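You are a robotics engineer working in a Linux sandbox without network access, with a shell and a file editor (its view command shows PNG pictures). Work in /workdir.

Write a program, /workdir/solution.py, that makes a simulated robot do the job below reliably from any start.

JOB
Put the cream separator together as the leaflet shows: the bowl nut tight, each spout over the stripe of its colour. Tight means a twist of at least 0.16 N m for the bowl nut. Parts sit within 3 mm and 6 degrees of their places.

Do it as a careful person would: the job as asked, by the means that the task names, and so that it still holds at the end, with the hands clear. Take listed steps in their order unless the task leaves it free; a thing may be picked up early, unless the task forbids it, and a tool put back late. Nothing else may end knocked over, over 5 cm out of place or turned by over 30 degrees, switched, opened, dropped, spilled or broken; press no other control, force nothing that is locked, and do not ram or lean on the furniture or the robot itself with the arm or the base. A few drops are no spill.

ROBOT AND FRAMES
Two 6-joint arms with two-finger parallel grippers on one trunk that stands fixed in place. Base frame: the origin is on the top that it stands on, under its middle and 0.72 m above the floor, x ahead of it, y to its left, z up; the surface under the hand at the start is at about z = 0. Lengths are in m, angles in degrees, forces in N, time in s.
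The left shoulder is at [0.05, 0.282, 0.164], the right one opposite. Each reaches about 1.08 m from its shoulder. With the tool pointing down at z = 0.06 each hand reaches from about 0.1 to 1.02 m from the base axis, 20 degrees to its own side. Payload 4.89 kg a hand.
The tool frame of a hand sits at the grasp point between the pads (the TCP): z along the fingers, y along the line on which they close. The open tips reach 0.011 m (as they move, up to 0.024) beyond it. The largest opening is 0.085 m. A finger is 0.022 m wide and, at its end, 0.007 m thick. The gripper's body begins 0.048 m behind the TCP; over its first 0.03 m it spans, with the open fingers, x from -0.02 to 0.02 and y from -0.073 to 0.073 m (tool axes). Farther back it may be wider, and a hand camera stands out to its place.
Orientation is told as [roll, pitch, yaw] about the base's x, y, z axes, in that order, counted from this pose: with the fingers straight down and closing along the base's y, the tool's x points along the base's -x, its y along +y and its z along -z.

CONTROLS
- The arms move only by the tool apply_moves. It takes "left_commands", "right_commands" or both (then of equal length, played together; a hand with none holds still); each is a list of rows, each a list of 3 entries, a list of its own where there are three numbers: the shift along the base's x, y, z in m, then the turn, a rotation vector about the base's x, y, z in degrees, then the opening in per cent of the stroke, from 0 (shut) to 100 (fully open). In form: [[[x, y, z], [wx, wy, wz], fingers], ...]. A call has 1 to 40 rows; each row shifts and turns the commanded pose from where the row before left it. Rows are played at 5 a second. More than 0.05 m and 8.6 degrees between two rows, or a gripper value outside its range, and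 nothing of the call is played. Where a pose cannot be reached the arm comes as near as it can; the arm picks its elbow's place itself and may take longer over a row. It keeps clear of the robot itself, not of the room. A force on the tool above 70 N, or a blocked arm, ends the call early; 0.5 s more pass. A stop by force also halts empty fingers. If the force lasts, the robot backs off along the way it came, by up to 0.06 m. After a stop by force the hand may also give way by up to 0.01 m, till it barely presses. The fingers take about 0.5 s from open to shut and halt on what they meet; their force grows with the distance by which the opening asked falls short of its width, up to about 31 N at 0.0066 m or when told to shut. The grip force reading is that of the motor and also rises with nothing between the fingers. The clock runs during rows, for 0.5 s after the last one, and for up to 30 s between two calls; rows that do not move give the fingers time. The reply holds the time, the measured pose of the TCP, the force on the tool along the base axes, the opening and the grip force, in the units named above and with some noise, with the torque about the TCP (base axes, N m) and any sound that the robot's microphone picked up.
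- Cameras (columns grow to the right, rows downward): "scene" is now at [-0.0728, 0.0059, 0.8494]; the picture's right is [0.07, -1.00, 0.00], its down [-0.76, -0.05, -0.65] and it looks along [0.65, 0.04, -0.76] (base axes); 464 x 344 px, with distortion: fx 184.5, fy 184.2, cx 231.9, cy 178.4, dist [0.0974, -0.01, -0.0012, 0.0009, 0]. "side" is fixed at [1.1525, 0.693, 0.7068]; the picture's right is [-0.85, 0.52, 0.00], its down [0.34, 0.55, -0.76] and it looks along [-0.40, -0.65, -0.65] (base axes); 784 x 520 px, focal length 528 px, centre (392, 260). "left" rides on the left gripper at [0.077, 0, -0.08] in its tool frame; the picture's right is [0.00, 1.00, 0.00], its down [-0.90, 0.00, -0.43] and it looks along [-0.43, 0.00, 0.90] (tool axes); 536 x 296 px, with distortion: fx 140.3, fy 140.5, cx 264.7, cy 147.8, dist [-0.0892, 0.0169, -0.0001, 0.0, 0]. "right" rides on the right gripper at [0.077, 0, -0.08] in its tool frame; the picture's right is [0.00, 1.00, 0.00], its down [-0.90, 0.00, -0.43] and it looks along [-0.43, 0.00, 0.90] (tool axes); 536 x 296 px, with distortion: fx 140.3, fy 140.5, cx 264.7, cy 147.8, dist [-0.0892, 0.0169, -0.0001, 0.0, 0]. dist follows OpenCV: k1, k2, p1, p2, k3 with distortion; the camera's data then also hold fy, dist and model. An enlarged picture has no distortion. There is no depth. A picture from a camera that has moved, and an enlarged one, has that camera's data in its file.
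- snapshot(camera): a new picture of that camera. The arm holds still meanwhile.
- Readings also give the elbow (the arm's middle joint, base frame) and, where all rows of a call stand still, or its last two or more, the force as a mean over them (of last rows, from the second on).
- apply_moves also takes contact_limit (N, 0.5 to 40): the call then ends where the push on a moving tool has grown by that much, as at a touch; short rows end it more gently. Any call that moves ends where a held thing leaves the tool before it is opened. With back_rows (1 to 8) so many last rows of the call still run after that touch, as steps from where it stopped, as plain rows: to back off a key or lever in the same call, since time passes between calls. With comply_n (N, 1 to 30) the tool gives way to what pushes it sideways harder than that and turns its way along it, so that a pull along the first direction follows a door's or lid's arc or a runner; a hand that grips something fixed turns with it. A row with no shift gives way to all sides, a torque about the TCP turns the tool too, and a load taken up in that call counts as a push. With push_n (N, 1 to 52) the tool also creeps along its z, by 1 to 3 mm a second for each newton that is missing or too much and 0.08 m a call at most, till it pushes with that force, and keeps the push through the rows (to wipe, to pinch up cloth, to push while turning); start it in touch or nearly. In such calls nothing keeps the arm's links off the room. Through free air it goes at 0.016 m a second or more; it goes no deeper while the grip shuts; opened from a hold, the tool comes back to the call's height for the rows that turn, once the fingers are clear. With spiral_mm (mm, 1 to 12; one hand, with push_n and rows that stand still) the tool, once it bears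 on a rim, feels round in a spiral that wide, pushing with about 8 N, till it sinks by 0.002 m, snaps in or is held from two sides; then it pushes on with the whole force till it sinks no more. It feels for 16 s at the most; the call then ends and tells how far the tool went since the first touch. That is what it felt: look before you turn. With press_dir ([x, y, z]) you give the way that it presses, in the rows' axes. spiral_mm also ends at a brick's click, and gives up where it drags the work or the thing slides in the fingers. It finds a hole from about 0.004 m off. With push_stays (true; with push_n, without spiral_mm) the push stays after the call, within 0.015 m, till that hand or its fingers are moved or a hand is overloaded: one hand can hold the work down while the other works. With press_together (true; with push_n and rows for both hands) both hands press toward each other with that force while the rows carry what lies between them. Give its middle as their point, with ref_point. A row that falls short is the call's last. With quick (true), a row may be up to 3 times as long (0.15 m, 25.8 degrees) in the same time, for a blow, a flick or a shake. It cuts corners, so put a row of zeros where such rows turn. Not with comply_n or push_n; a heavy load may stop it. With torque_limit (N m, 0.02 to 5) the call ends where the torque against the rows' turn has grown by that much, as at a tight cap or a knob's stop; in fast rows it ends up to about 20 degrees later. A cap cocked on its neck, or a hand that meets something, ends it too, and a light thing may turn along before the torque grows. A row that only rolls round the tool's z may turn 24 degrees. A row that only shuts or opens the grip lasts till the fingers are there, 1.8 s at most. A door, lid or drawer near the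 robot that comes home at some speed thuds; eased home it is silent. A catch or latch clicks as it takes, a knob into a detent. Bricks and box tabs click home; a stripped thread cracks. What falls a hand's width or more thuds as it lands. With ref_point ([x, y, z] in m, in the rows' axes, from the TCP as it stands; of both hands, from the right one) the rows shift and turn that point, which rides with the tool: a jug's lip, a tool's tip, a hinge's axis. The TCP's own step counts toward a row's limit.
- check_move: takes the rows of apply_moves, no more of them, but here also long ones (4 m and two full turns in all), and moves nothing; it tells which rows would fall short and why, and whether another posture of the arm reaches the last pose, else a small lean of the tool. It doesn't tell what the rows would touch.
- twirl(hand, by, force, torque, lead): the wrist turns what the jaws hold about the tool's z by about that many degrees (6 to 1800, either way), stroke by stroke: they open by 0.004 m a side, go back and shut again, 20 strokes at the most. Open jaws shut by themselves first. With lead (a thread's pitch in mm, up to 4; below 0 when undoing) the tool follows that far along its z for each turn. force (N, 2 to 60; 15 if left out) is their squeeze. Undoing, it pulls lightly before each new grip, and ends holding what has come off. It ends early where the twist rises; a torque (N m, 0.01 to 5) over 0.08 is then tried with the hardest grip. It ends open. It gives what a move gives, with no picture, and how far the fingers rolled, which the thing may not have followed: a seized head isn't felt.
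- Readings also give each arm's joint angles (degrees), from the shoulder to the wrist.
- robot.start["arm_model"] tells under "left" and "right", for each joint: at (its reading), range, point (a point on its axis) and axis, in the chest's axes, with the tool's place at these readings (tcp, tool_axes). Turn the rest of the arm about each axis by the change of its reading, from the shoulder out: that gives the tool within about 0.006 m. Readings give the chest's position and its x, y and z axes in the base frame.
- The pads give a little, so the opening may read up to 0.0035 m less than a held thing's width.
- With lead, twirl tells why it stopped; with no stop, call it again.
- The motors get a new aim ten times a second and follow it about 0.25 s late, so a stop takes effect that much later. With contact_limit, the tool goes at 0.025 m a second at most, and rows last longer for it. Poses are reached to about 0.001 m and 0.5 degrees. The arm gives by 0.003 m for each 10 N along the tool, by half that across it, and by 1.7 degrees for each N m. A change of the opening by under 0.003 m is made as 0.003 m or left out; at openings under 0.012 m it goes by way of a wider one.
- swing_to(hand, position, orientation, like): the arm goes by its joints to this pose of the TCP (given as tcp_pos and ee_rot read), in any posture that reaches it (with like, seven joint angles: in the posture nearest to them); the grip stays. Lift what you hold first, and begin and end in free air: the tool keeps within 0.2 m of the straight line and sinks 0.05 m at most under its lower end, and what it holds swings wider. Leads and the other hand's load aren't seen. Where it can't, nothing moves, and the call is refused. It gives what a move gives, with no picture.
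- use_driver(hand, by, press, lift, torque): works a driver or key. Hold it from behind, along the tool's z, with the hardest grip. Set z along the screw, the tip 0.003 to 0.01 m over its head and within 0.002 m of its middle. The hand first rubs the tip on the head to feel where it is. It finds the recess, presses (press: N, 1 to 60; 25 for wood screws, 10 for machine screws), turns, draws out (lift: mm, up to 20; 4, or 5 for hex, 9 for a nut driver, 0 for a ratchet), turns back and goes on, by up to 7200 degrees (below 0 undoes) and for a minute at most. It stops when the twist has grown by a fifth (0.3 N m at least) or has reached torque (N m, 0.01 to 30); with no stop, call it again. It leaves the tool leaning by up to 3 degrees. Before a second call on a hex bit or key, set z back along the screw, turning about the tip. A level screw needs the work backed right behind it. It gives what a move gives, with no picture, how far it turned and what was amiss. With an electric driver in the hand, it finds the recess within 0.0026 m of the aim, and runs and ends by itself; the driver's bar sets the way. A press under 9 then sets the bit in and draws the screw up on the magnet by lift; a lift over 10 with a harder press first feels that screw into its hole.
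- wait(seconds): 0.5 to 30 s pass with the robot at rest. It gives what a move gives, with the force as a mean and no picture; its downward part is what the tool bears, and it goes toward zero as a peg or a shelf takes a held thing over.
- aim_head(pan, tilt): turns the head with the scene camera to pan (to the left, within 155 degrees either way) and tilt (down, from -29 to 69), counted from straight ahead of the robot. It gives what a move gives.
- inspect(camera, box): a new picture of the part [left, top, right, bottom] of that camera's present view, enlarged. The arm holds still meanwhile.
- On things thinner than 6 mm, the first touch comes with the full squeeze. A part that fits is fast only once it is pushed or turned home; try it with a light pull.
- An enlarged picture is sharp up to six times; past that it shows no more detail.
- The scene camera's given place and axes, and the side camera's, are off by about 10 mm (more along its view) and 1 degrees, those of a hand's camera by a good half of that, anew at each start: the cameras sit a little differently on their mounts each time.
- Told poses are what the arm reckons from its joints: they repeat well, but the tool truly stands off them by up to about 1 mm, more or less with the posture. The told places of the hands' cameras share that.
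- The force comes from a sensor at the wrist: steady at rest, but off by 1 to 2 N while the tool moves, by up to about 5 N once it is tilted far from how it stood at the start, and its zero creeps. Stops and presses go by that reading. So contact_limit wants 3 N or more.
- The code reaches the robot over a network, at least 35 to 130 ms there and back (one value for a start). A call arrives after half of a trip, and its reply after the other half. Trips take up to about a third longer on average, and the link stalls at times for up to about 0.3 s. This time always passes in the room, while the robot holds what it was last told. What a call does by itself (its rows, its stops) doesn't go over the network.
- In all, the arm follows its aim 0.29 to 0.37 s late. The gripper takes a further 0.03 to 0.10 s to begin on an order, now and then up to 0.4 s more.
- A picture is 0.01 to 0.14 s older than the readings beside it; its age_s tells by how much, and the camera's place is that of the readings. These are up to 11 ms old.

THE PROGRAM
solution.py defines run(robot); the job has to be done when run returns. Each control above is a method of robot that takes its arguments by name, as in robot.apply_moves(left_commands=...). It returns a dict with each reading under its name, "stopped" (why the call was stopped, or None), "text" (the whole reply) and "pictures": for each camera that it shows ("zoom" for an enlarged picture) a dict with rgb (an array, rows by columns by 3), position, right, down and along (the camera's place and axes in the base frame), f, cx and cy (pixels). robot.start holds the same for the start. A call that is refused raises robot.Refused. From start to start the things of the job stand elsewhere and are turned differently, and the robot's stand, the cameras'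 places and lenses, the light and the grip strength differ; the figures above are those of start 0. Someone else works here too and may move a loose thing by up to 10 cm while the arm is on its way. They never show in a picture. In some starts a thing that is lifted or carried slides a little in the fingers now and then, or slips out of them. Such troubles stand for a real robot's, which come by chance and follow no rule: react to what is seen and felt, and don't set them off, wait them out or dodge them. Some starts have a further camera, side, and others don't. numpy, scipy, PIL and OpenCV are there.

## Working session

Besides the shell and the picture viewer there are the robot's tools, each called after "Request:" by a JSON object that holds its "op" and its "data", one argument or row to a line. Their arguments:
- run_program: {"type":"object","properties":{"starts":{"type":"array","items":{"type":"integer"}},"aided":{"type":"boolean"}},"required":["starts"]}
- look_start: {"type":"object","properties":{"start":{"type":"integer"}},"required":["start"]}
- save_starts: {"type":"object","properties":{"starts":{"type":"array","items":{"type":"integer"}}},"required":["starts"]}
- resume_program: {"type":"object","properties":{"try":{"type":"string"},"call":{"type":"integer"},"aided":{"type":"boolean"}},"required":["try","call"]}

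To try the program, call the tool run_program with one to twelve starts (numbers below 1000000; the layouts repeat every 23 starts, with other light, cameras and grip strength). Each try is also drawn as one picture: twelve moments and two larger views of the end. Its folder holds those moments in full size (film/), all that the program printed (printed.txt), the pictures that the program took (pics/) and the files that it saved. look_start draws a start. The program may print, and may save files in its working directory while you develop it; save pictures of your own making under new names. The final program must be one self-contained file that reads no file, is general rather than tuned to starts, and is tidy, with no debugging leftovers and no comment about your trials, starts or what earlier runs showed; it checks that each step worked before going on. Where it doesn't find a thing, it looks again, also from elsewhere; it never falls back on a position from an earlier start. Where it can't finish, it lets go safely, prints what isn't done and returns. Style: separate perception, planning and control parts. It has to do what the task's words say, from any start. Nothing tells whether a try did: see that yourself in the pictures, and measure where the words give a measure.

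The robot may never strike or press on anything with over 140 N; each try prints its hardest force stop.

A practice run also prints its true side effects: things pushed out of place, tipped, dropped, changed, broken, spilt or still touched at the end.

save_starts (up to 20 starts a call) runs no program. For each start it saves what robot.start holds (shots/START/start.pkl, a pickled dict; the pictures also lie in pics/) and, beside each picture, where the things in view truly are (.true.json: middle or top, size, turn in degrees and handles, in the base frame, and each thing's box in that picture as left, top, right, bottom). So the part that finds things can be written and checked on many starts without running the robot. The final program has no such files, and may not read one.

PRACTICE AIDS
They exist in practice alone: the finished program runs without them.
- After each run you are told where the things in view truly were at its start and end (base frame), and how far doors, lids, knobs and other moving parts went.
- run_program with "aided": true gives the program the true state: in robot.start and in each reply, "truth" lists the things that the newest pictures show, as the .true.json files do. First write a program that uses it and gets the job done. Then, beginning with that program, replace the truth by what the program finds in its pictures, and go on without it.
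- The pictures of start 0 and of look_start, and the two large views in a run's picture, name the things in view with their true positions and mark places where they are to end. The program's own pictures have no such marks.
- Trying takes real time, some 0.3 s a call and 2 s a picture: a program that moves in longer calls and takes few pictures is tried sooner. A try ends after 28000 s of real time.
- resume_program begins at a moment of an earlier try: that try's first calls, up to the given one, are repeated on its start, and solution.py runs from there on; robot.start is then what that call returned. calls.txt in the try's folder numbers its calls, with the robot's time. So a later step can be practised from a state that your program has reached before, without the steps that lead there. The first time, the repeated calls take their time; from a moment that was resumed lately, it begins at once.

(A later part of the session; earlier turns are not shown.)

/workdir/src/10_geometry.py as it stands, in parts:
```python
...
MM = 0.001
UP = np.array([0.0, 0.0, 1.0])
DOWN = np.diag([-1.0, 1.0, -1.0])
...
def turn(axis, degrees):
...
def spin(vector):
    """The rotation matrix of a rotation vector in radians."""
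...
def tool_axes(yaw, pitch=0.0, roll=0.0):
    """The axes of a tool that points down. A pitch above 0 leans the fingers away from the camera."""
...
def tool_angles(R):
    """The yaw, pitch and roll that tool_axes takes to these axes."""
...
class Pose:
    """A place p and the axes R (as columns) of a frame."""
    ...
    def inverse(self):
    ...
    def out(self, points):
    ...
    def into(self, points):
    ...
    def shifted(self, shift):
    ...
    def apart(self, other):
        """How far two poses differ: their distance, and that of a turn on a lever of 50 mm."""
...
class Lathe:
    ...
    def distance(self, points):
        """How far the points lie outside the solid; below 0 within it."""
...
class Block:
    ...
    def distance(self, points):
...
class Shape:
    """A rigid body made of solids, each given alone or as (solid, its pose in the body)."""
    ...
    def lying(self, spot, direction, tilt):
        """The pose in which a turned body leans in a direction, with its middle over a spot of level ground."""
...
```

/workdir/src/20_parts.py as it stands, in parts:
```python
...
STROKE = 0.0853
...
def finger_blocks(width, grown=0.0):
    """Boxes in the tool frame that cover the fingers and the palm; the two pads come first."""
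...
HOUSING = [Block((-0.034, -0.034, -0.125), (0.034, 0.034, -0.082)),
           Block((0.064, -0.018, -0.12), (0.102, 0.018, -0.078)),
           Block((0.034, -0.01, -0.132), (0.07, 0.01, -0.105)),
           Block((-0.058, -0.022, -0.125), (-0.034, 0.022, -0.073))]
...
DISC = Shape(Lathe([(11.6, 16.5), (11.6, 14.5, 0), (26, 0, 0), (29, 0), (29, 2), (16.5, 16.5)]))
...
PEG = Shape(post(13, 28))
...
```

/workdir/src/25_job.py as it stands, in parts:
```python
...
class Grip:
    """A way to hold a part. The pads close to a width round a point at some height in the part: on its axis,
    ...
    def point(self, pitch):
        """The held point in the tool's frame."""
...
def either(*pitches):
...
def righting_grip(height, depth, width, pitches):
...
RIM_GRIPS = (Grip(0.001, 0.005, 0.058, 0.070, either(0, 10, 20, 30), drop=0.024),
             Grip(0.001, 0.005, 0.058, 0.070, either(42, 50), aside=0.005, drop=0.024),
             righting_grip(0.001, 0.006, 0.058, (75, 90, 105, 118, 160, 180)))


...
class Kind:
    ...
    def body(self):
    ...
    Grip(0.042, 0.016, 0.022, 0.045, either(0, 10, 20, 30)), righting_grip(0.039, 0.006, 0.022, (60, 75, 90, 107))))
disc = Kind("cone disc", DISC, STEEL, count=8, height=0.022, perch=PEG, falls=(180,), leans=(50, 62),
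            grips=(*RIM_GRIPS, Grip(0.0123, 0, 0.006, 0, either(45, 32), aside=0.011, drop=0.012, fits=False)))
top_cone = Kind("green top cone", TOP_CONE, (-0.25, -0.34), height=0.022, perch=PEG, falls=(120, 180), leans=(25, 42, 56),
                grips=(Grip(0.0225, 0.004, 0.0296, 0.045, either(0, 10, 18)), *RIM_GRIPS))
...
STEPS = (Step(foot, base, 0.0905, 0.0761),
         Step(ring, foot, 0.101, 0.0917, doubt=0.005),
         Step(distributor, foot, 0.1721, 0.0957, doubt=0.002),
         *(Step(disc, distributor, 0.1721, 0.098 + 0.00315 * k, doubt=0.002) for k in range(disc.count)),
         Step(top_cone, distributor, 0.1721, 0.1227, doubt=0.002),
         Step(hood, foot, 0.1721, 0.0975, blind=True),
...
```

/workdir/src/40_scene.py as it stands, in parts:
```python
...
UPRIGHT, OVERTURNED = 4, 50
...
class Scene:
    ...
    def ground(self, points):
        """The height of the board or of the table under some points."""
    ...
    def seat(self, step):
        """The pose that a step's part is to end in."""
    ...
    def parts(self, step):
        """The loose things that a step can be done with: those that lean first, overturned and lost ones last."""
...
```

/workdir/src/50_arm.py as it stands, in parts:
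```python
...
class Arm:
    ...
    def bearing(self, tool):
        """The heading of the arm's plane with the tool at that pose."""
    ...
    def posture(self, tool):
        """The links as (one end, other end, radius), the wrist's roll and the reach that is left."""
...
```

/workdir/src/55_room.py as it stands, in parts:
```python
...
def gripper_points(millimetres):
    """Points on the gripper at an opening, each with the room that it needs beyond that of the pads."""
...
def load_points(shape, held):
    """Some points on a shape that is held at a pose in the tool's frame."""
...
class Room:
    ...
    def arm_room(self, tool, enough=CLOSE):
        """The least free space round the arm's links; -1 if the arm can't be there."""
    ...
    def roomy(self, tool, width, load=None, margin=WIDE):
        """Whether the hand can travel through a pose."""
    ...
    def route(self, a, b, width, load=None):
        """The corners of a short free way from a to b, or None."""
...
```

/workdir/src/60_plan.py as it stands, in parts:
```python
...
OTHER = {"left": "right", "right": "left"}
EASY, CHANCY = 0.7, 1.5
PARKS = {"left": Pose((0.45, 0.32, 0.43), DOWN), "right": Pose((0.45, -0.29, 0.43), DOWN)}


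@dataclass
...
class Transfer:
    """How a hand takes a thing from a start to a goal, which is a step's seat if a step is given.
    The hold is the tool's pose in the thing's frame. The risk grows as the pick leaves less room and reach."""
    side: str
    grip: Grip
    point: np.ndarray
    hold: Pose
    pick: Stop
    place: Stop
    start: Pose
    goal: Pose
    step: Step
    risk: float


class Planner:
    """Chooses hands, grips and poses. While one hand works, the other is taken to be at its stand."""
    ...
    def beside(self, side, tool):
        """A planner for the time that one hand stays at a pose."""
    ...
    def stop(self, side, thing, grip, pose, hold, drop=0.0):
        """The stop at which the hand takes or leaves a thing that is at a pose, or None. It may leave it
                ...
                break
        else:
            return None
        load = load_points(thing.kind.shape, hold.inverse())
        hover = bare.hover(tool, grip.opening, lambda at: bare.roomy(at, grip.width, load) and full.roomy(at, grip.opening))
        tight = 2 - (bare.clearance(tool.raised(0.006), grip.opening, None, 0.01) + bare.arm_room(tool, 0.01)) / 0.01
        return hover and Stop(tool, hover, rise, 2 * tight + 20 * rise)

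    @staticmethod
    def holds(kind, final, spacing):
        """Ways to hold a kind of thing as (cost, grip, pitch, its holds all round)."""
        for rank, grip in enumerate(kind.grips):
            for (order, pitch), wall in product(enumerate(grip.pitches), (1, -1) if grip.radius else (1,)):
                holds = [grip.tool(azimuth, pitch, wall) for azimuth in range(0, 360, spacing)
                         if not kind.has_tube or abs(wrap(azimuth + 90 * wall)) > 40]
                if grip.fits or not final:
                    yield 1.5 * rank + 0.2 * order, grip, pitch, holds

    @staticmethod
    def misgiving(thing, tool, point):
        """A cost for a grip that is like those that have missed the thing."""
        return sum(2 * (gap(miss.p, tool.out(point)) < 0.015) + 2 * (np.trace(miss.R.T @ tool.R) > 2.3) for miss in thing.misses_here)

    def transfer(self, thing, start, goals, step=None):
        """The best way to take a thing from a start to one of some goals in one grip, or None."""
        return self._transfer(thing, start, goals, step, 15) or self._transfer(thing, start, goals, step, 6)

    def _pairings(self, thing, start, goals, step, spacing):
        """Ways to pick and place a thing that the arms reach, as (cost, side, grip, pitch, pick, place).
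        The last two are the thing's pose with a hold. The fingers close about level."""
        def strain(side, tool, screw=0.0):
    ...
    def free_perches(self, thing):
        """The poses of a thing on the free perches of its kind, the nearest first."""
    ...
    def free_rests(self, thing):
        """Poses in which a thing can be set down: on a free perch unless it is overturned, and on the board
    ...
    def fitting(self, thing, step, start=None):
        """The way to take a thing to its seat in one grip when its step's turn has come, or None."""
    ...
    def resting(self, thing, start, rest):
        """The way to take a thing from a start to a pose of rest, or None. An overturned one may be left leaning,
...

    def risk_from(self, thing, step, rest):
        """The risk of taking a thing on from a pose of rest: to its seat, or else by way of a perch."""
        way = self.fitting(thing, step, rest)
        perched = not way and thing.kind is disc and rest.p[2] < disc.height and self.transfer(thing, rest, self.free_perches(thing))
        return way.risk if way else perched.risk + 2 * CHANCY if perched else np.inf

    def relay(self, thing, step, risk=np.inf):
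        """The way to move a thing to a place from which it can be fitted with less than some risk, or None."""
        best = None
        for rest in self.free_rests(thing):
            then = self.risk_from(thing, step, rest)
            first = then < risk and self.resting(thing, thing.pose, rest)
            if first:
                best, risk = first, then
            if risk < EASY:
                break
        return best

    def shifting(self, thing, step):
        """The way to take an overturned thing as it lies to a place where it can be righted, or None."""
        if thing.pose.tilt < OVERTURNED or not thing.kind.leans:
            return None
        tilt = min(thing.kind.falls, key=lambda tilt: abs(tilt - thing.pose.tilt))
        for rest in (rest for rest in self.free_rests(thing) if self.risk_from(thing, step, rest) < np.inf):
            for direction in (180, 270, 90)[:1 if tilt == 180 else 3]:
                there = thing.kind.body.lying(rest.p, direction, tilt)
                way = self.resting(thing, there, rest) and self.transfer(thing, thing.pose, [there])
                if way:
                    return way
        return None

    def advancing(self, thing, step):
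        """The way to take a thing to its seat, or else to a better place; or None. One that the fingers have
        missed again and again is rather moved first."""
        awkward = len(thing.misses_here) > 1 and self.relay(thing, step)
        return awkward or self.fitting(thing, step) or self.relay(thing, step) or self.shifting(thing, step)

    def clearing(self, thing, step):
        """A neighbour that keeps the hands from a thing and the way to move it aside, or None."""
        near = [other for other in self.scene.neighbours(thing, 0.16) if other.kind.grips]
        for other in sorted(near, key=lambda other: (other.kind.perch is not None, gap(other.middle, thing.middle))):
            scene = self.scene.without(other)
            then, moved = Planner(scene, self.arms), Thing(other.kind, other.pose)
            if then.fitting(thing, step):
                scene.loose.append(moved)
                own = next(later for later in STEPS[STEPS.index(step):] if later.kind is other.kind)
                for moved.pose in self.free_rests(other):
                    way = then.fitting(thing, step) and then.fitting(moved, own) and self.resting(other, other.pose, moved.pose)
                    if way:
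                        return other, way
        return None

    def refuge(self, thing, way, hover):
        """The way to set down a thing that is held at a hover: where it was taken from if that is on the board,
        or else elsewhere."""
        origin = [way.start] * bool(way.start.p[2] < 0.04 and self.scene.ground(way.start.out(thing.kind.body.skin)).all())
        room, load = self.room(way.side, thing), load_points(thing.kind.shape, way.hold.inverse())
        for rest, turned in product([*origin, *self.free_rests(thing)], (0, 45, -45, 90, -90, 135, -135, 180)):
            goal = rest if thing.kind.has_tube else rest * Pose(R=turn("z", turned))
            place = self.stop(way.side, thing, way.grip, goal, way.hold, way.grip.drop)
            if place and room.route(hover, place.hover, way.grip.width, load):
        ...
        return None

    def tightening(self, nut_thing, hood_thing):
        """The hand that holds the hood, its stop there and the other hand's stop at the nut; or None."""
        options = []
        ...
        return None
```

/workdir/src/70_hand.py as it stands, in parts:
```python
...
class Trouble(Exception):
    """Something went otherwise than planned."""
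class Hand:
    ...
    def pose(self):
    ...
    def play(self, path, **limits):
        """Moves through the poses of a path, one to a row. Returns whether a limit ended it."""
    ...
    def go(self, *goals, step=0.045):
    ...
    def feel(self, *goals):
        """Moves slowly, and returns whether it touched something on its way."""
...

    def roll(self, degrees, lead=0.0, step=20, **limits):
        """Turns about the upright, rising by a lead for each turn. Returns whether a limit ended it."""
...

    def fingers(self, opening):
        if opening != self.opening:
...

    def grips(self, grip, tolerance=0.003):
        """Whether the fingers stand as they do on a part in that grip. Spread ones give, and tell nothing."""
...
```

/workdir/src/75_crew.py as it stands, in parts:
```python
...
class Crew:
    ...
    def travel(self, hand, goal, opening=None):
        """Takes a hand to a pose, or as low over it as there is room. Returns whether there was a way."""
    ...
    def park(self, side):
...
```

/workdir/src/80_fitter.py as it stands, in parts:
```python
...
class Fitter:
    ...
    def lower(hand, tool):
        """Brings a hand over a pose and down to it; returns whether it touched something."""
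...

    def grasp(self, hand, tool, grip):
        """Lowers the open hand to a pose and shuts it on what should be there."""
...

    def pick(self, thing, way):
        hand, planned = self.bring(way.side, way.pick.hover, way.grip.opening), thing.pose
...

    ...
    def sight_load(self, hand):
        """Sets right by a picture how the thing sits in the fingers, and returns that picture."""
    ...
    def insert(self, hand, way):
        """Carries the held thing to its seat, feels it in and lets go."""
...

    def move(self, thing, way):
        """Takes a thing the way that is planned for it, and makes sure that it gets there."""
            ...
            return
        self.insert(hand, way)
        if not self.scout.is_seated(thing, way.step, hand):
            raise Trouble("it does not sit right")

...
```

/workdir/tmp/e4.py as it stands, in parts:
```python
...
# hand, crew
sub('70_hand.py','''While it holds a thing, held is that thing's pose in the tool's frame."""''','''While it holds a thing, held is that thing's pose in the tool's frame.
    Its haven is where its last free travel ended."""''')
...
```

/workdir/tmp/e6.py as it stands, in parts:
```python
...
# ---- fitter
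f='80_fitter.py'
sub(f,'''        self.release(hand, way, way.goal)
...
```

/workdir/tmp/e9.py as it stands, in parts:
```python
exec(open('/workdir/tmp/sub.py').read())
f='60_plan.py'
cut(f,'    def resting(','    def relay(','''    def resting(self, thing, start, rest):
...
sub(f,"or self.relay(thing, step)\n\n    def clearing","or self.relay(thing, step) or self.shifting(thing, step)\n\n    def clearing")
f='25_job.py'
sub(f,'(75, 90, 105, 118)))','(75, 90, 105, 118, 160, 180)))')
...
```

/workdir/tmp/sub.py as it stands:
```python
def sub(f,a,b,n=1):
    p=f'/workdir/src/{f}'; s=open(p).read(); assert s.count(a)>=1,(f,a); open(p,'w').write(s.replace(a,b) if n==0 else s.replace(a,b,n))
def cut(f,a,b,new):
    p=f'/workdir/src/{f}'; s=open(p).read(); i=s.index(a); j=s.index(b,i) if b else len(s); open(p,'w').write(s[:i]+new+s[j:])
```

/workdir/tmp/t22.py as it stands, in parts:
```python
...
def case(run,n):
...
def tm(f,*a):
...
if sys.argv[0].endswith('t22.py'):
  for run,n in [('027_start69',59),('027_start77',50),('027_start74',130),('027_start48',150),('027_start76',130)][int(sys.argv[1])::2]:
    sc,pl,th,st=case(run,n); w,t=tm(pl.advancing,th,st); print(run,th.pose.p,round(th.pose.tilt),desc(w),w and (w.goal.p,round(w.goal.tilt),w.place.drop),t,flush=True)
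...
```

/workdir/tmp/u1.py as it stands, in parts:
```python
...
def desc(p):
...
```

```bash
cd /workdir && python3 - <<'E'
exec(open('/workdir/tmp/sub.py').read())
sub('25_job.py','''             righting_grip(0.001, 0.006, 0.058, (75, 90, 105, 118, 160, 180)))
''','''             Grip(0.001, 0.006, 0.058, 0.070, (180, *either(165, 150)), drop=0.016, fits=False))
SIDE_GRIP = Grip(0.001, 0.009, 0.058, 0.072, (90,))
''')
sub('25_job.py','falls=(180,), leans=(50, 62),','falls=(180,),')
sub('25_job.py','falls=(120, 180), leans=(25, 42, 56),','falls=(120, 180),')
sub('60_plan.py','''DOWN), "right": Pose((0.45, -0.29, 0.43), DOWN)}
''','''DOWN), "right": Pose((0.45, -0.29, 0.43), DOWN)}
MEETING = np.array([0.6, 0.0, 0.46])
''')
sub('60_plan.py','''The risk grows as the pick leaves less room and reach."""''','''The risk grows as the pick leaves less room and reach.
    A thing that is upside down may be turned over on its way, with the help of the other hand."""''')
sub('60_plan.py','''    risk: float

''','''    risk: float
    turns_over: bool = False

''')
cut('60_plan.py','    def risk_from(','    def clearing','''    def risk_from(self, thing, step, rest):
        """The risk of taking a thing on from a pose of rest: to its seat, or else by way of a perch."""
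        way = self.fitting(thing, step, rest)
        perched = not way and thing.kind is disc and rest.p[2] < disc.height and self.transfer(thing, rest, self.free_perches(thing))
        return way.risk if way else perched.risk + 2 * CHANCY if perched else np.inf

    def relay(self, thing, step, risk=np.inf):
        """The way to move a thing to a place from which it can be fitted with less than some risk, or None."""
        best = None
        for rest in self.free_rests(thing):
            then = self.risk_from(thing, step, rest)
            first = then < risk and self.resting(thing, thing.pose, rest)
            if first:
                best, risk = first, then
            if risk < EASY:
                break
        return best

    def shifting(self, thing, step):
        """The way to take an overturned thing as it lies to a place where it can be righted, or None."""
        if thing.pose.tilt < OVERTURNED or not thing.kind.leans:
            return None
        tilt = min(thing.kind.falls, key=lambda tilt: abs(tilt - thing.pose.tilt))
        for rest in (rest for rest in self.free_rests(thing) if self.fitting(thing, step, rest)):
            for direction in (180, 270, 90):
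                there = thing.kind.body.lying(rest.p, direction, tilt)
                way = self.resting(thing, there, rest) and self.transfer(thing, thing.pose, [there])
                if way:
                    return way
        return None

    def advancing(self, thing, step):
        """The way to take a thing to its seat, or else to a better place; or None. One that the fingers have
        missed again and again is rather moved first."""
        if thing.kind.perch is PEG and thing.pose.tilt > 90:
            way = self.transfer(thing, thing.pose, [Pose(MEETING, DOWN)])
            return way and replace(way, step=step, turns_over=True)
        awkward = len(thing.misses_here) > 1 and self.relay(thing, step)
        return awkward or self.fitting(thing, step) or self.relay(thing, step) or self.shifting(thing, step)

    def cradle(self, side):
        """The pose in which a hand takes a cone from the side at the meeting point, with half a turn of its wrist to spare."""
        R = tool_axes(self.arms[side].bearing(Pose(MEETING, DOWN)), 90) @ turn("z", -22)
        return Pose(MEETING - R @ SIDE_GRIP.point(90), R)

    def offering(self, side, held, upright):
        """The pose in which a hand has a cone lie in the other hand's cradle, given the cone's pose in the tool's frame."""
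        cradle = self.cradle(OTHER[side])
        axis = cradle.R[:, 0] * (-1 if upright else 1)
        turns = [Rotation.align_vectors([axis, way * cradle.axis], [held.axis, (0, 1, 0)])[0].as_matrix() for way in (1, -1)]
        return min((Pose(MEETING - R @ held.out(UP * SIDE_GRIP.height), R) for R in turns), key=self.arms[side].strain)

''')
cut('60_plan.py','    def refuge(','    def tightening','''    def placing(self, thing, way, hover, goals):
        """The way on for a thing that is held at a hover, to the first of some goals that it can get to; or None."""
        room, load = self.room(way.side, thing), load_points(thing.kind.shape, way.hold.inverse())
        for goal, turned in product(goals, (0, 45, -45, 90, -90, 135, -135, 180)):
            goal = goal if thing.kind.has_tube else goal * Pose(R=turn("z", turned))
            place = self.stop(way.side, thing, way.grip, goal, way.hold, way.grip.drop)
            if place and room.route(hover, place.hover, way.grip.width, load):
                return replace(way, place=place, goal=goal)
        return None

    def refuge(self, thing, way, hover):
        """The way to set down a thing that is held at a hover: where it was taken from if that is on the board,
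        or else elsewhere."""
        origin = [way.start] * bool(way.start.p[2] < 0.04 and self.scene.ground(way.start.out(thing.kind.body.skin)).all())
        return self.placing(thing, replace(way, step=None), hover, [*origin, *self.free_rests(thing)])

''')
cut('70_hand.py','    def roll(self','    def fingers','''    def roll(self, degrees, lead=0.0, step=20, axis=UP, **limits):
        """Turns about an axis, going along it by a lead for each turn. Returns whether a limit ended it."""
        start, count = self.pose, int(abs(degrees) / step - 1e-6) + 1
        path = [Pose(start.p + axis * lead * turned / 360, spin(axis * np.radians(turned)) @ start.R)
                for turned in np.linspace(0, degrees, count + 1)[1:]]
        return self.play(path, **limits)

    def back_off(self, distance):
        self.go(self.pose.shifted(-self.pose.axis * distance), step=0.02)

''')
sub('80_fitter.py','''    def move(self, thing, way):''','''    def take_over(self, hand, tool, grip):
        """Has a hand go straight ahead to a pose, and shut on what the other hand holds."""
        hand.feel(tool)
        self.shut(hand, grip)

    def turn_over(self, hand, way):
        """Has the other hand take a cone that is held upside down, roll it over and give it back.
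        Returns the way on to its seat."""
        thing, helper, grip = hand.thing, self.crew.hands[OTHER[hand.side]], RIM_GRIPS[0]
        cradle, hold = self.planner.cradle(helper.side), grip.tool(0, 0)
        self.sight_load(hand)
        if not (self.crew.travel(hand, self.planner.offering(hand.side, hand.held, upright=False))
                and self.crew.travel(helper, cradle.shifted(-cradle.axis * 0.12), SIDE_GRIP.opening)):
            raise Trouble("the hands have no free way to meet")
        self.sight_load(hand)
        hand.go(self.planner.offering(hand.side, hand.held, upright=False))
        try:
            self.take_over(helper, cradle, SIDE_GRIP)
            hand.thing, thing.lost = None, True
            hand.fingers(grip.opening)
            hand.back_off(0.09)
            helper.roll(180, axis=cradle.axis)
            tool = self.planner.offering(hand.side, hold.inverse(), upright=True)
            hand.go(tool.shifted(-tool.axis * 0.09))
            self.take_over(hand, tool, grip)
            way = replace(way, grip=grip, point=grip.point(0), hold=hold, start=self.scene.seat(way.step))
            hand.thing, hand.held, hand.way, thing.lost = thing, hold.inverse(), way, False
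        finally:
            helper.fingers(STROKE)
            helper.back_off(0.12)
            helper.roll(-helper.arm.posture(helper.pose)[1], axis=cradle.axis)
        way = self.crew.park(helper.side) and self.planner.placing(thing, way, hand.pose, [way.start])
        if not way:
            raise Trouble("there is no way on to its seat")
        return way

    def move(self, thing, way):''')
sub('80_fitter.py','''        self.insert(hand, way)
        if not self''','''        self.insert(hand, self.turn_over(hand, way) if way.turns_over else way)
        if not self''')
cut('80_fitter.py','    def grasp(self','    def pick(','''    @staticmethod
    def shut(hand, grip):
        hand.fingers(grip.squeeze)
        if not hand.grips(grip):
            width = hand.width
            hand.fingers(grip.opening)
            raise Trouble(f"the fingers shut to {width / MM:.0f} mm, not to {grip.width / MM:.0f} mm")

    def grasp(self, hand, tool, grip):
        """Lowers the open hand to a pose and shuts it on what should be there."""
        if hand.pose.apart(tool) > 0.0008 and self.lower(hand, tool) and hand.pose.p[2] > tool.p[2] + 0.002:
            raise Trouble("the fingers met something on their way")
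        self.shut(hand, grip)

''')
E
cat > tmp/t23.py <<'E'
exec(open('/workdir/tmp/t22.py').read())
def mutual(a,wa,b,wb):
    sh=Shape(*finger_blocks(wb),*HOUSING,spacing=.03); P=gripper_points(round(wa/MM))[0]; return round(sh.distance(b.into(a.out(P))).min()*1000,1)
for run,n in [('027_start48',150),('027_start76',130),('027_start74',59)]:
    sc,pl,th,st=case(run,n); w,t=tm(pl.advancing,th,st); print(run,th.pose.p,round(th.pose.tilt),desc(w),t,flush=True)
for run in ('027_start48','027_start78','027_start69'):
  sc,pl,_=CK(run,4); th=sc.parts(STEPS[4])[0]
  for side in OTHER:
    B=OTHER[side]; c=pl.cradle(B); arm=pl.arms[B]; rolled=Pose(c.p,spin(c.axis*np.pi)@c.R)
    print(run,side,'roll',round(arm.posture(c)[1]),round(arm.posture(rolled)[1]),'spare',round(arm.posture(c)[2],3))
    for g,p,up in ((RIM_GRIPS[2],180,0),(RIM_GRIPS[2],150,0),(RIM_GRIPS[2],-150,0),(RIM_GRIPS[0],0,1)):
        held=g.tool(0,p).inverse(); a=pl.offering(side,held,up); load=load_points(DISC,held); cc=rolled if up else c
        r1=pl.room(side,th).route(Pose((.75,-.1,.2),DOWN),a,.058,load)
        rb=pl.beside(side,a).room(B); pre=c.shifted(-c.axis*.12); r2=rb.route(PARKS[B],pre,.072)
        print('  ',p,np.round(tool_angles(a.R)),round(pl.arms[side].strain(a),2),'routes',r1 and len(r1),r2 and len(r2),'roomy',rb.roomy(pre,.072),'arm',rb.arm_room(cc,.05).round(3),'mutual',mutual(a,.07,cc,.058),mutual(a,.058,cc,.072),mutual(a,.058,cc,.085),
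              'rolling',min(mutual(a.shifted(-a.axis*.09),.07,Pose(c.p,spin(c.axis*x)@c.R),.058) for x in np.linspace(0,np.pi,9)))
    w2=replace(w,side=side,grip=RIM_GRIPS[0],hold=RIM_GRIPS[0].tool(0,0)); x,t=tm(pl.placing,th,w2,a,[sc.seat(STEPS[4])]); print('   placing',desc(x),t)
E
timeout 550 python3 tmp/t23.py
```

```text
027_start48 [ 0.7957 -0.1673  0.0267] 179 r y-52>-75 p-31 c0.0,0.0 0.5
027_start76 [ 0.8011 -0.1751  0.0254] 179 r y-16>-15 p15 c0.0,0.0 0.3
027_start74 [ 0.7954 -0.1479  0.0261] 179 r y-29>-75 p-15 c0.0,0.0 0.3
027_start48 left roll 22 -158 spare 0.355
   180 [-63.  22.  -0.] 0.0 routes None 1 roomy True arm 0.025 mutual 3.0 6.3 9.0 rolling 11.2
   150 [117. -52.  -0.] 0.5 routes None 1 roomy True arm 0.025 mutual -4.0 -2.2 -2.2 rolling 10.7
   -150 [-63.  52.  -0.] 0.0 routes 2 1 roomy True arm 0.025 mutual -4.0 -2.2 -2.2 rolling 10.7
   0 [-63.  22.  -0.] 0.0 routes 1 1 roomy True arm 0.026 mutual 3.0 6.3 10.0 rolling 12.2
   placing l y-29>0 p-15>-0 c0.0,0.9 0.1
027_start48 right roll 22 -158 spare 0.355
   180 [-117.   22.   -0.] inf routes None 1 roomy True arm 0.025 mutual 3.0 6.3 9.0 rolling 11.2
   150 [-117.   -8.    0.] 0.48 routes None 1 roomy True arm 0.025 mutual -4.0 -2.2 -2.2 rolling 10.7
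   -150 [63.  8. -0.] 0.0 routes 2 1 roomy True arm 0.025 mutual -4.0 -2.2 -2.2 rolling 10.7
   0 [-117.   22.   -0.] inf routes None 1 roomy True arm 0.026 mutual 3.0 6.3 10.0 rolling 12.2
   placing NONE 2.0
027_start78 left roll 22 -158 spare 0.355
   180 [-63.  22.  -0.] 0.0 routes 1 1 roomy True arm 0.025 mutual 3.0 6.3 9.0 rolling 11.2
   150 [117. -52.   0.] 0.5 routes 2 1 roomy True arm 0.025 mutual -4.0 -2.2 -2.2 rolling 10.7
   -150 [-63.  52.  -0.] 0.0 routes 1 1 roomy True arm 0.025 mutual -4.0 -2.2 -2.2 rolling 10.7
   0 [-63.  22.  -0.] 0.0 routes 1 1 roomy True arm 0.026 mutual 3.0 6.3 10.0 rolling 12.2
   placing NONE 0.0
027_start78 right roll 22 -158 spare 0.355
   180 [-117.   22.   -0.] inf routes None 1 roomy True arm 0.025 mutual 3.0 6.3 9.0 rolling 11.2
   150 [-117.   -8.   -0.] 0.48 routes 1 1 roomy True arm 0.025 mutual -4.0 -2.2 -2.2 rolling 10.7
   -150 [63.  8.  0.] 0.0 routes 1 1 roomy True arm 0.025 mutual -4.0 -2.2 -2.2 rolling 10.7
   0 [-117.   22.   -0.] inf routes None 1 roomy True arm 0.026 mutual 3.0 6.3 10.0 rolling 12.2
   placing NONE 1.7
027_start69 left roll 22 -158 spare 0.355
   180 [-63.  22.  -0.] 0.0 routes 1 1 roomy True arm 0.025 mutual 3.0 6.3 9.0 rolling 11.2
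   150 [117. -52.   0.] 0.5 routes 2 1 roomy True arm 0.025 mutual -4.0 -2.2 -2.2 rolling 10.7
   -150 [-63.  52.  -0.] 0.0 routes 1 1 roomy True arm 0.025 mutual -4.0 -2.2 -2.2 rolling 10.7
   0 [-63.  22.  -0.] 0.0 routes 1 1 roomy True arm 0.026 mutual 3.0 6.3 10.0 rolling 12.2
   placing l y-29>0 p-15>-0 c0.0,0.9 0.1
027_start69 right roll 22 -158 spare 0.355
   180 [-117.   22.   -0.] inf routes None 1 roomy True arm 0.025 mutual 3.0 6.3 9.0 rolling 11.2
   150 [-117.   -8.   -0.] 0.48 routes 1 1 roomy True arm 0.025 mutual -4.0 -2.2 -2.2 rolling 10.7
   -150 [63.  8.  0.] 0.0 routes 1 1 roomy True arm 0.025 mutual -4.0 -2.2 -2.2 rolling 10.7
   0 [-117.   22.   -0.] inf routes None 1 roomy True arm 0.026 mutual 3.0 6.3 10.0 rolling 12.2
   placing NONE 1.9
```

```bash
cd /workdir && grep -E "HOOD|hood" runs/027_start87/dev.txt | cut -c1-200 | head -24; echo; sed -n '/==== 13 /,/==== 14t/p' runs/027_start73/dev.txt | grep -E "NUT|nut|!!!!" | cut -c1-200 | head -40
```

```text
  58  157.5   L7 confirm HOOD s0.73 n168 d(0.1,0.3,-0.3) a0.0 tilt0.0 | true(-1.7,0.0,0.2) tilt 0
  86  234.1   L15 confirm HOOD s0.71 n499 d(0.2,-0.1,-0.5) a0.0 tilt0.0 | true(-1.8,0.4,0.5) tilt 0
  86  234.1 fitting bowl hood right [ 0. -0.  0.]>[ 0. -0.  0.] from (682.9,-331.3,10.0) t0>0 drop 0.000 c0.0,0.0 [0.6s]
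  86  234.1 clearing bowl hood right [-75.   0.  -0.]>[-75.  -0.   0.] from (717.8,-459.4,9.7) t0>0 drop 0.000 c0.0,0.0 [1.2s]
  90  254.5   L18 confirm HOOD s0.73 n569 d(-1.2,-0.0,-0.2) a0.0 tilt0.0 | true(-0.6,0.4,0.7) tilt 0
  93  260.2   L26 confirm HOOD s0.78 n548 d(0.4,-0.3,0.3) a0.0 tilt0.0 | true(-1.0,0.7,0.5) tilt 0
 102  276.2   L27 confirm HOOD s0.13 n614 d(-3.2,8.5,1.6) a0.0 tilt0.0 | true(2.3,-6.2,8.5) tilt 19
 102  276.2 confirm bowl hood False [0.1s]
 102  276.2 !!!! the bowl hood is not where it was
 109  291.8 strays L28 bowl hood 3v s0.66 n563 (687.3,-338.8,21.7) tilt 18 | true(-1.1,0.7,0.1) tilt 19 ; s0.26 n459 (560.8,-239.4,38.2) tilt 89 ; s0.23 n500 (705.5,-379.6,1.5) tilt 0 [10.5s]
 113  310.9 strays L29 bowl hood 5v s0.67 n1393 (687.3,-339.3,21.5) tilt 19 | true(-1.1,1.0,0.4) tilt 19 ; s0.18 n1433 (696.1,-295.4,25.2) tilt 30 [6.4s]
 123  348.8   L33 confirm HOOD s0.69 n515 d(-1.0,-0.4,0.7) a0.2 tilt18.6 | true(-0.1,1.4,-0.4) tilt 19
 128  360.7   L36 confirm HOOD s0.71 n203 d(0.9,0.7,-0.9) a0.6 tilt18.1 | true(-0.9,1.0,0.5) tilt 19
 346  748.5   L151 confirm HOOD s0.10 n240 d(6.1,-8.8,1.8) a2.3 tilt20.3 | true(-34.1,75.8,-11.8) tilt 121
 346  748.5 confirm bowl hood False [0.1s]
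 347  748.5   L152 confirm HOOD s0.08 n580 d(-8.9,1.3,-0.9) a0.3 tilt18.4 | true(-20.3,66.2,-9.5) tilt 121
 347  748.5 confirm bowl hood False [0.1s]
 347  748.5 !!!! the bowl hood has been moved
 354  764.6 strays L153 bowl hood 3v s0.60 n430 (670.7,-283.6,56.1) tilt 120 | true(0.6,-0.1,1.7) tilt 121 ; s0.26 n449 (645.6,-255.2,47.7) tilt 88 ; s0.19 n523 (665.4,-268.4,48.3) tilt 92 [14.8s]
 358  787.9 strays L154 bowl hood 5v s0.60 n1102 (670.7,-284.2,58.1) tilt 120 | true(-0.1,0.0,-0.0) tilt 121 ; s0.19 n1146 (646.2,-262.9,57.4) tilt 119 ; s0.14 n1126 (660.4,-273.6,56.6) tilt 119 [7.7s
 378  824.6 ==== 12 fitting the bowl hood
 378  824.6 fitting bowl hood NONE [0.4s]
 378  824.6 fitting bowl hood right [ 0. -0.  0.]>[ 0. -0.  0.] from (682.9,-331.3,10.0) t0>0 drop 0.000 c0.0,0.0 [0.7s]
 378  824.6 fitting bowl hood right [ 0. -0.  0.]>[ 0. -0.  0.] from (682.9,-421.3,10.0) t0>0 drop 0.000 c0.0,0.0 [0.8s]

 383  844.8 ==== 13 fitting the bowl nut
 383  844.8 fitting bowl nut NONE [0.0s]
 383  844.8 fitting bowl nut right [ 0. -0.  0.]>[ 0. -0.  0.] from (631.8,-50.3,10.0) t0>0 drop 0.000 c0.8,0.0 [0.9s]
 383  844.8 fitting bowl nut right [30. -0.  0.]>[30. -0.  0.] from (631.8,-170.3,10.0) t0>0 drop 0.000 c0.4,0.0 [0.9s]
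 383  844.8 fitting bowl nut right [45. -0.  0.]>[45. -0.  0.] from (691.8,-230.3,10.0) t0>0 drop 0.000 c0.0,0.0 [0.2s]
 383  844.8 fitting bowl nut right [ 0. -0.  0.]>[ 0. -0.  0.] from (631.8,-290.3,10.0) t0>0 drop 0.000 c0.0,0.0 [0.1s]
 383  844.8 fitting bowl nut NONE [0.7s]
 383  844.8 fitting bowl nut right [120.  -0.   0.]>[90. -0.  0.] from (781.8,-200.3,10.0) t0>0 drop 0.000 c0.0,0.0 [0.8s]
 383  844.8 fitting bowl nut right [ 0. -0.  0.]>[ 0. -0.  0.] from (811.8,-50.3,10.0) t0>0 drop 0.000 c1.6,0.0 [0.5s]
 383  844.8 relay bowl nut NONE [18.5s]
 383  844.8 fitting bowl nut right [ 0. -0.  0.]>[ 0. -0.  0.] from (631.8,-50.3,10.0) t0>0 drop 0.000 c0.8,0.0 [0.8s]
 383  844.8 fitting bowl nut right [30. -0.  0.]>[30. -0.  0.] from (631.8,-170.3,10.0) t0>0 drop 0.000 c0.4,0.0 [0.8s]
 383  844.8 fitting bowl nut right [45. -0.  0.]>[45. -0.  0.] from (691.8,-230.3,10.0) t0>0 drop 0.000 c0.0,0.0 [0.2s]
 383  844.8 fitting bowl nut right [ 0. -0.  0.]>[ 0. -0.  0.] from (631.8,-290.3,10.0) t0>0 drop 0.000 c0.0,0.0 [0.1s]
 383  844.8 fitting bowl nut NONE [0.7s]
 383  844.8 fitting bowl nut right [120.  -0.   0.]>[90. -0.  0.] from (781.8,-200.3,10.0) t0>0 drop 0.000 c0.0,0.0 [0.8s]
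 383  844.8 fitting bowl nut right [ 0. -0.  0.]>[ 0. -0.  0.] from (811.8,-50.3,10.0) t0>0 drop 0.000 c1.6,0.0 [0.5s]
 383  844.8 fitting bowl nut NONE [0.0s]
 383  844.8 !!!! no hand can take it from where it is
 390  890.1 strays L150 bowl nut 3v s0.22 n150 (661.8,233.2,9.5) tilt 72 ; s0.29 n151 (533.9,71.0,-0.7) tilt 5 ; s0.26 n149 (563.1,80.0,0.0) tilt 0 [12.5s]
 394  911.4 strays L151 bowl nut 5v s0.12 n408 (658.3,223.9,24.3) tilt 81 ; s0.15 n181 (675.9,243.6,15.8) tilt 35 [2.8s]
 398  922.7 strays L152 bowl nut 5v s0.27 n462 (529.1,61.5,13.7) tilt 89 ; s0.21 n468 (520.9,86.6,16.4) tilt 92 ; s0.26 n466 (550.5,82.5,12.8) tilt 90 [3.1s]
 402  934.4 strays L153 bowl nut 5v s0.30 n463 (548.7,78.7,11.1) tilt 89 ; s0.26 n472 (559.9,99.1,16.2) tilt 97 ; s0.21 n418 (586.0,76.7,22.6) tilt 89 [3.0s]
 402  934.4 fitting bowl nut NONE [0.0s]
 402  934.4 fitting bowl nut right [ 0. -0.  0.]>[ 0. -0.  0.] from (631.8,-50.3,10.0) t0>0 drop 0.000 c0.8,0.0 [0.9s]
 402  934.4 fitting bowl nut right [30. -0.  0.]>[30. -0.  0.] from (631.8,-170.3,10.0) t0>0 drop 0.000 c0.4,0.0 [0.8s]
 402  934.4 fitting bowl nut right [45. -0.  0.]>[45. -0.  0.] from (691.8,-230.3,10.0) t0>0 drop 0.000 c0.0,0.0 [0.2s]
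 402  934.4 fitting bowl nut right [ 0. -0.  0.]>[ 0. -0.  0.] from (631.8,-290.3,10.0) t0>0 drop 0.000 c0.0,0.0 [0.1s]
 402  934.4 fitting bowl nut NONE [0.6s]
 402  934.4 fitting bowl nut right [120.  -0.   0.]>[90. -0.  0.] from (781.8,-200.3,10.0) t0>0 drop 0.000 c0.0,0.0 [0.7s]
 402  934.4 fitting bowl nut right [ 0. -0.  0.]>[ 0. -0.  0.] from (811.8,-50.3,10.0) t0>0 drop 0.000 c1.6,0.0 [0.5s]
 402  934.4 relay bowl nut NONE [17.6s]
 402  934.4 fitting bowl nut right [ 0. -0.  0.]>[ 0. -0.  0.] from (631.8,-50.3,10.0) t0>0 drop 0.000 c0.8,0.0 [0.8s]
 402  934.4 fitting bowl nut right [30. -0.  0.]>[30. -0.  0.] from (631.8,-170.3,10.0) t0>0 drop 0.000 c0.4,0.0 [0.8s]
 402  934.4 fitting bowl nut right [45. -0.  0.]>[45. -0.  0.] from (691.8,-230.3,10.0) t0>0 drop 0.000 c0.0,0.0 [0.2s]
 402  934.4 fitting bowl nut right [ 0. -0.  0.]>[ 0. -0.  0.] from (631.8,-290.3,10.0) t0>0 drop 0.000 c0.0,0.0 [0.1s]
 402  934.4 fitting bowl nut NONE [0.6s]
 402  934.4 fitting bowl nut right [120.  -0.   0.]>[90. -0.  0.] from (781.8,-200.3,10.0) t0>0 drop 0.000 c0.0,0.0 [0.7s]
 402  934.4 fitting bowl nut right [ 0. -0.  0.]>[ 0. -0.  0.] from (811.8,-50.3,10.0) t0>0 drop 0.000 c1.6,0.0 [0.5s]
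 402  934.4 fitting bowl nut NONE [0.0s]
```

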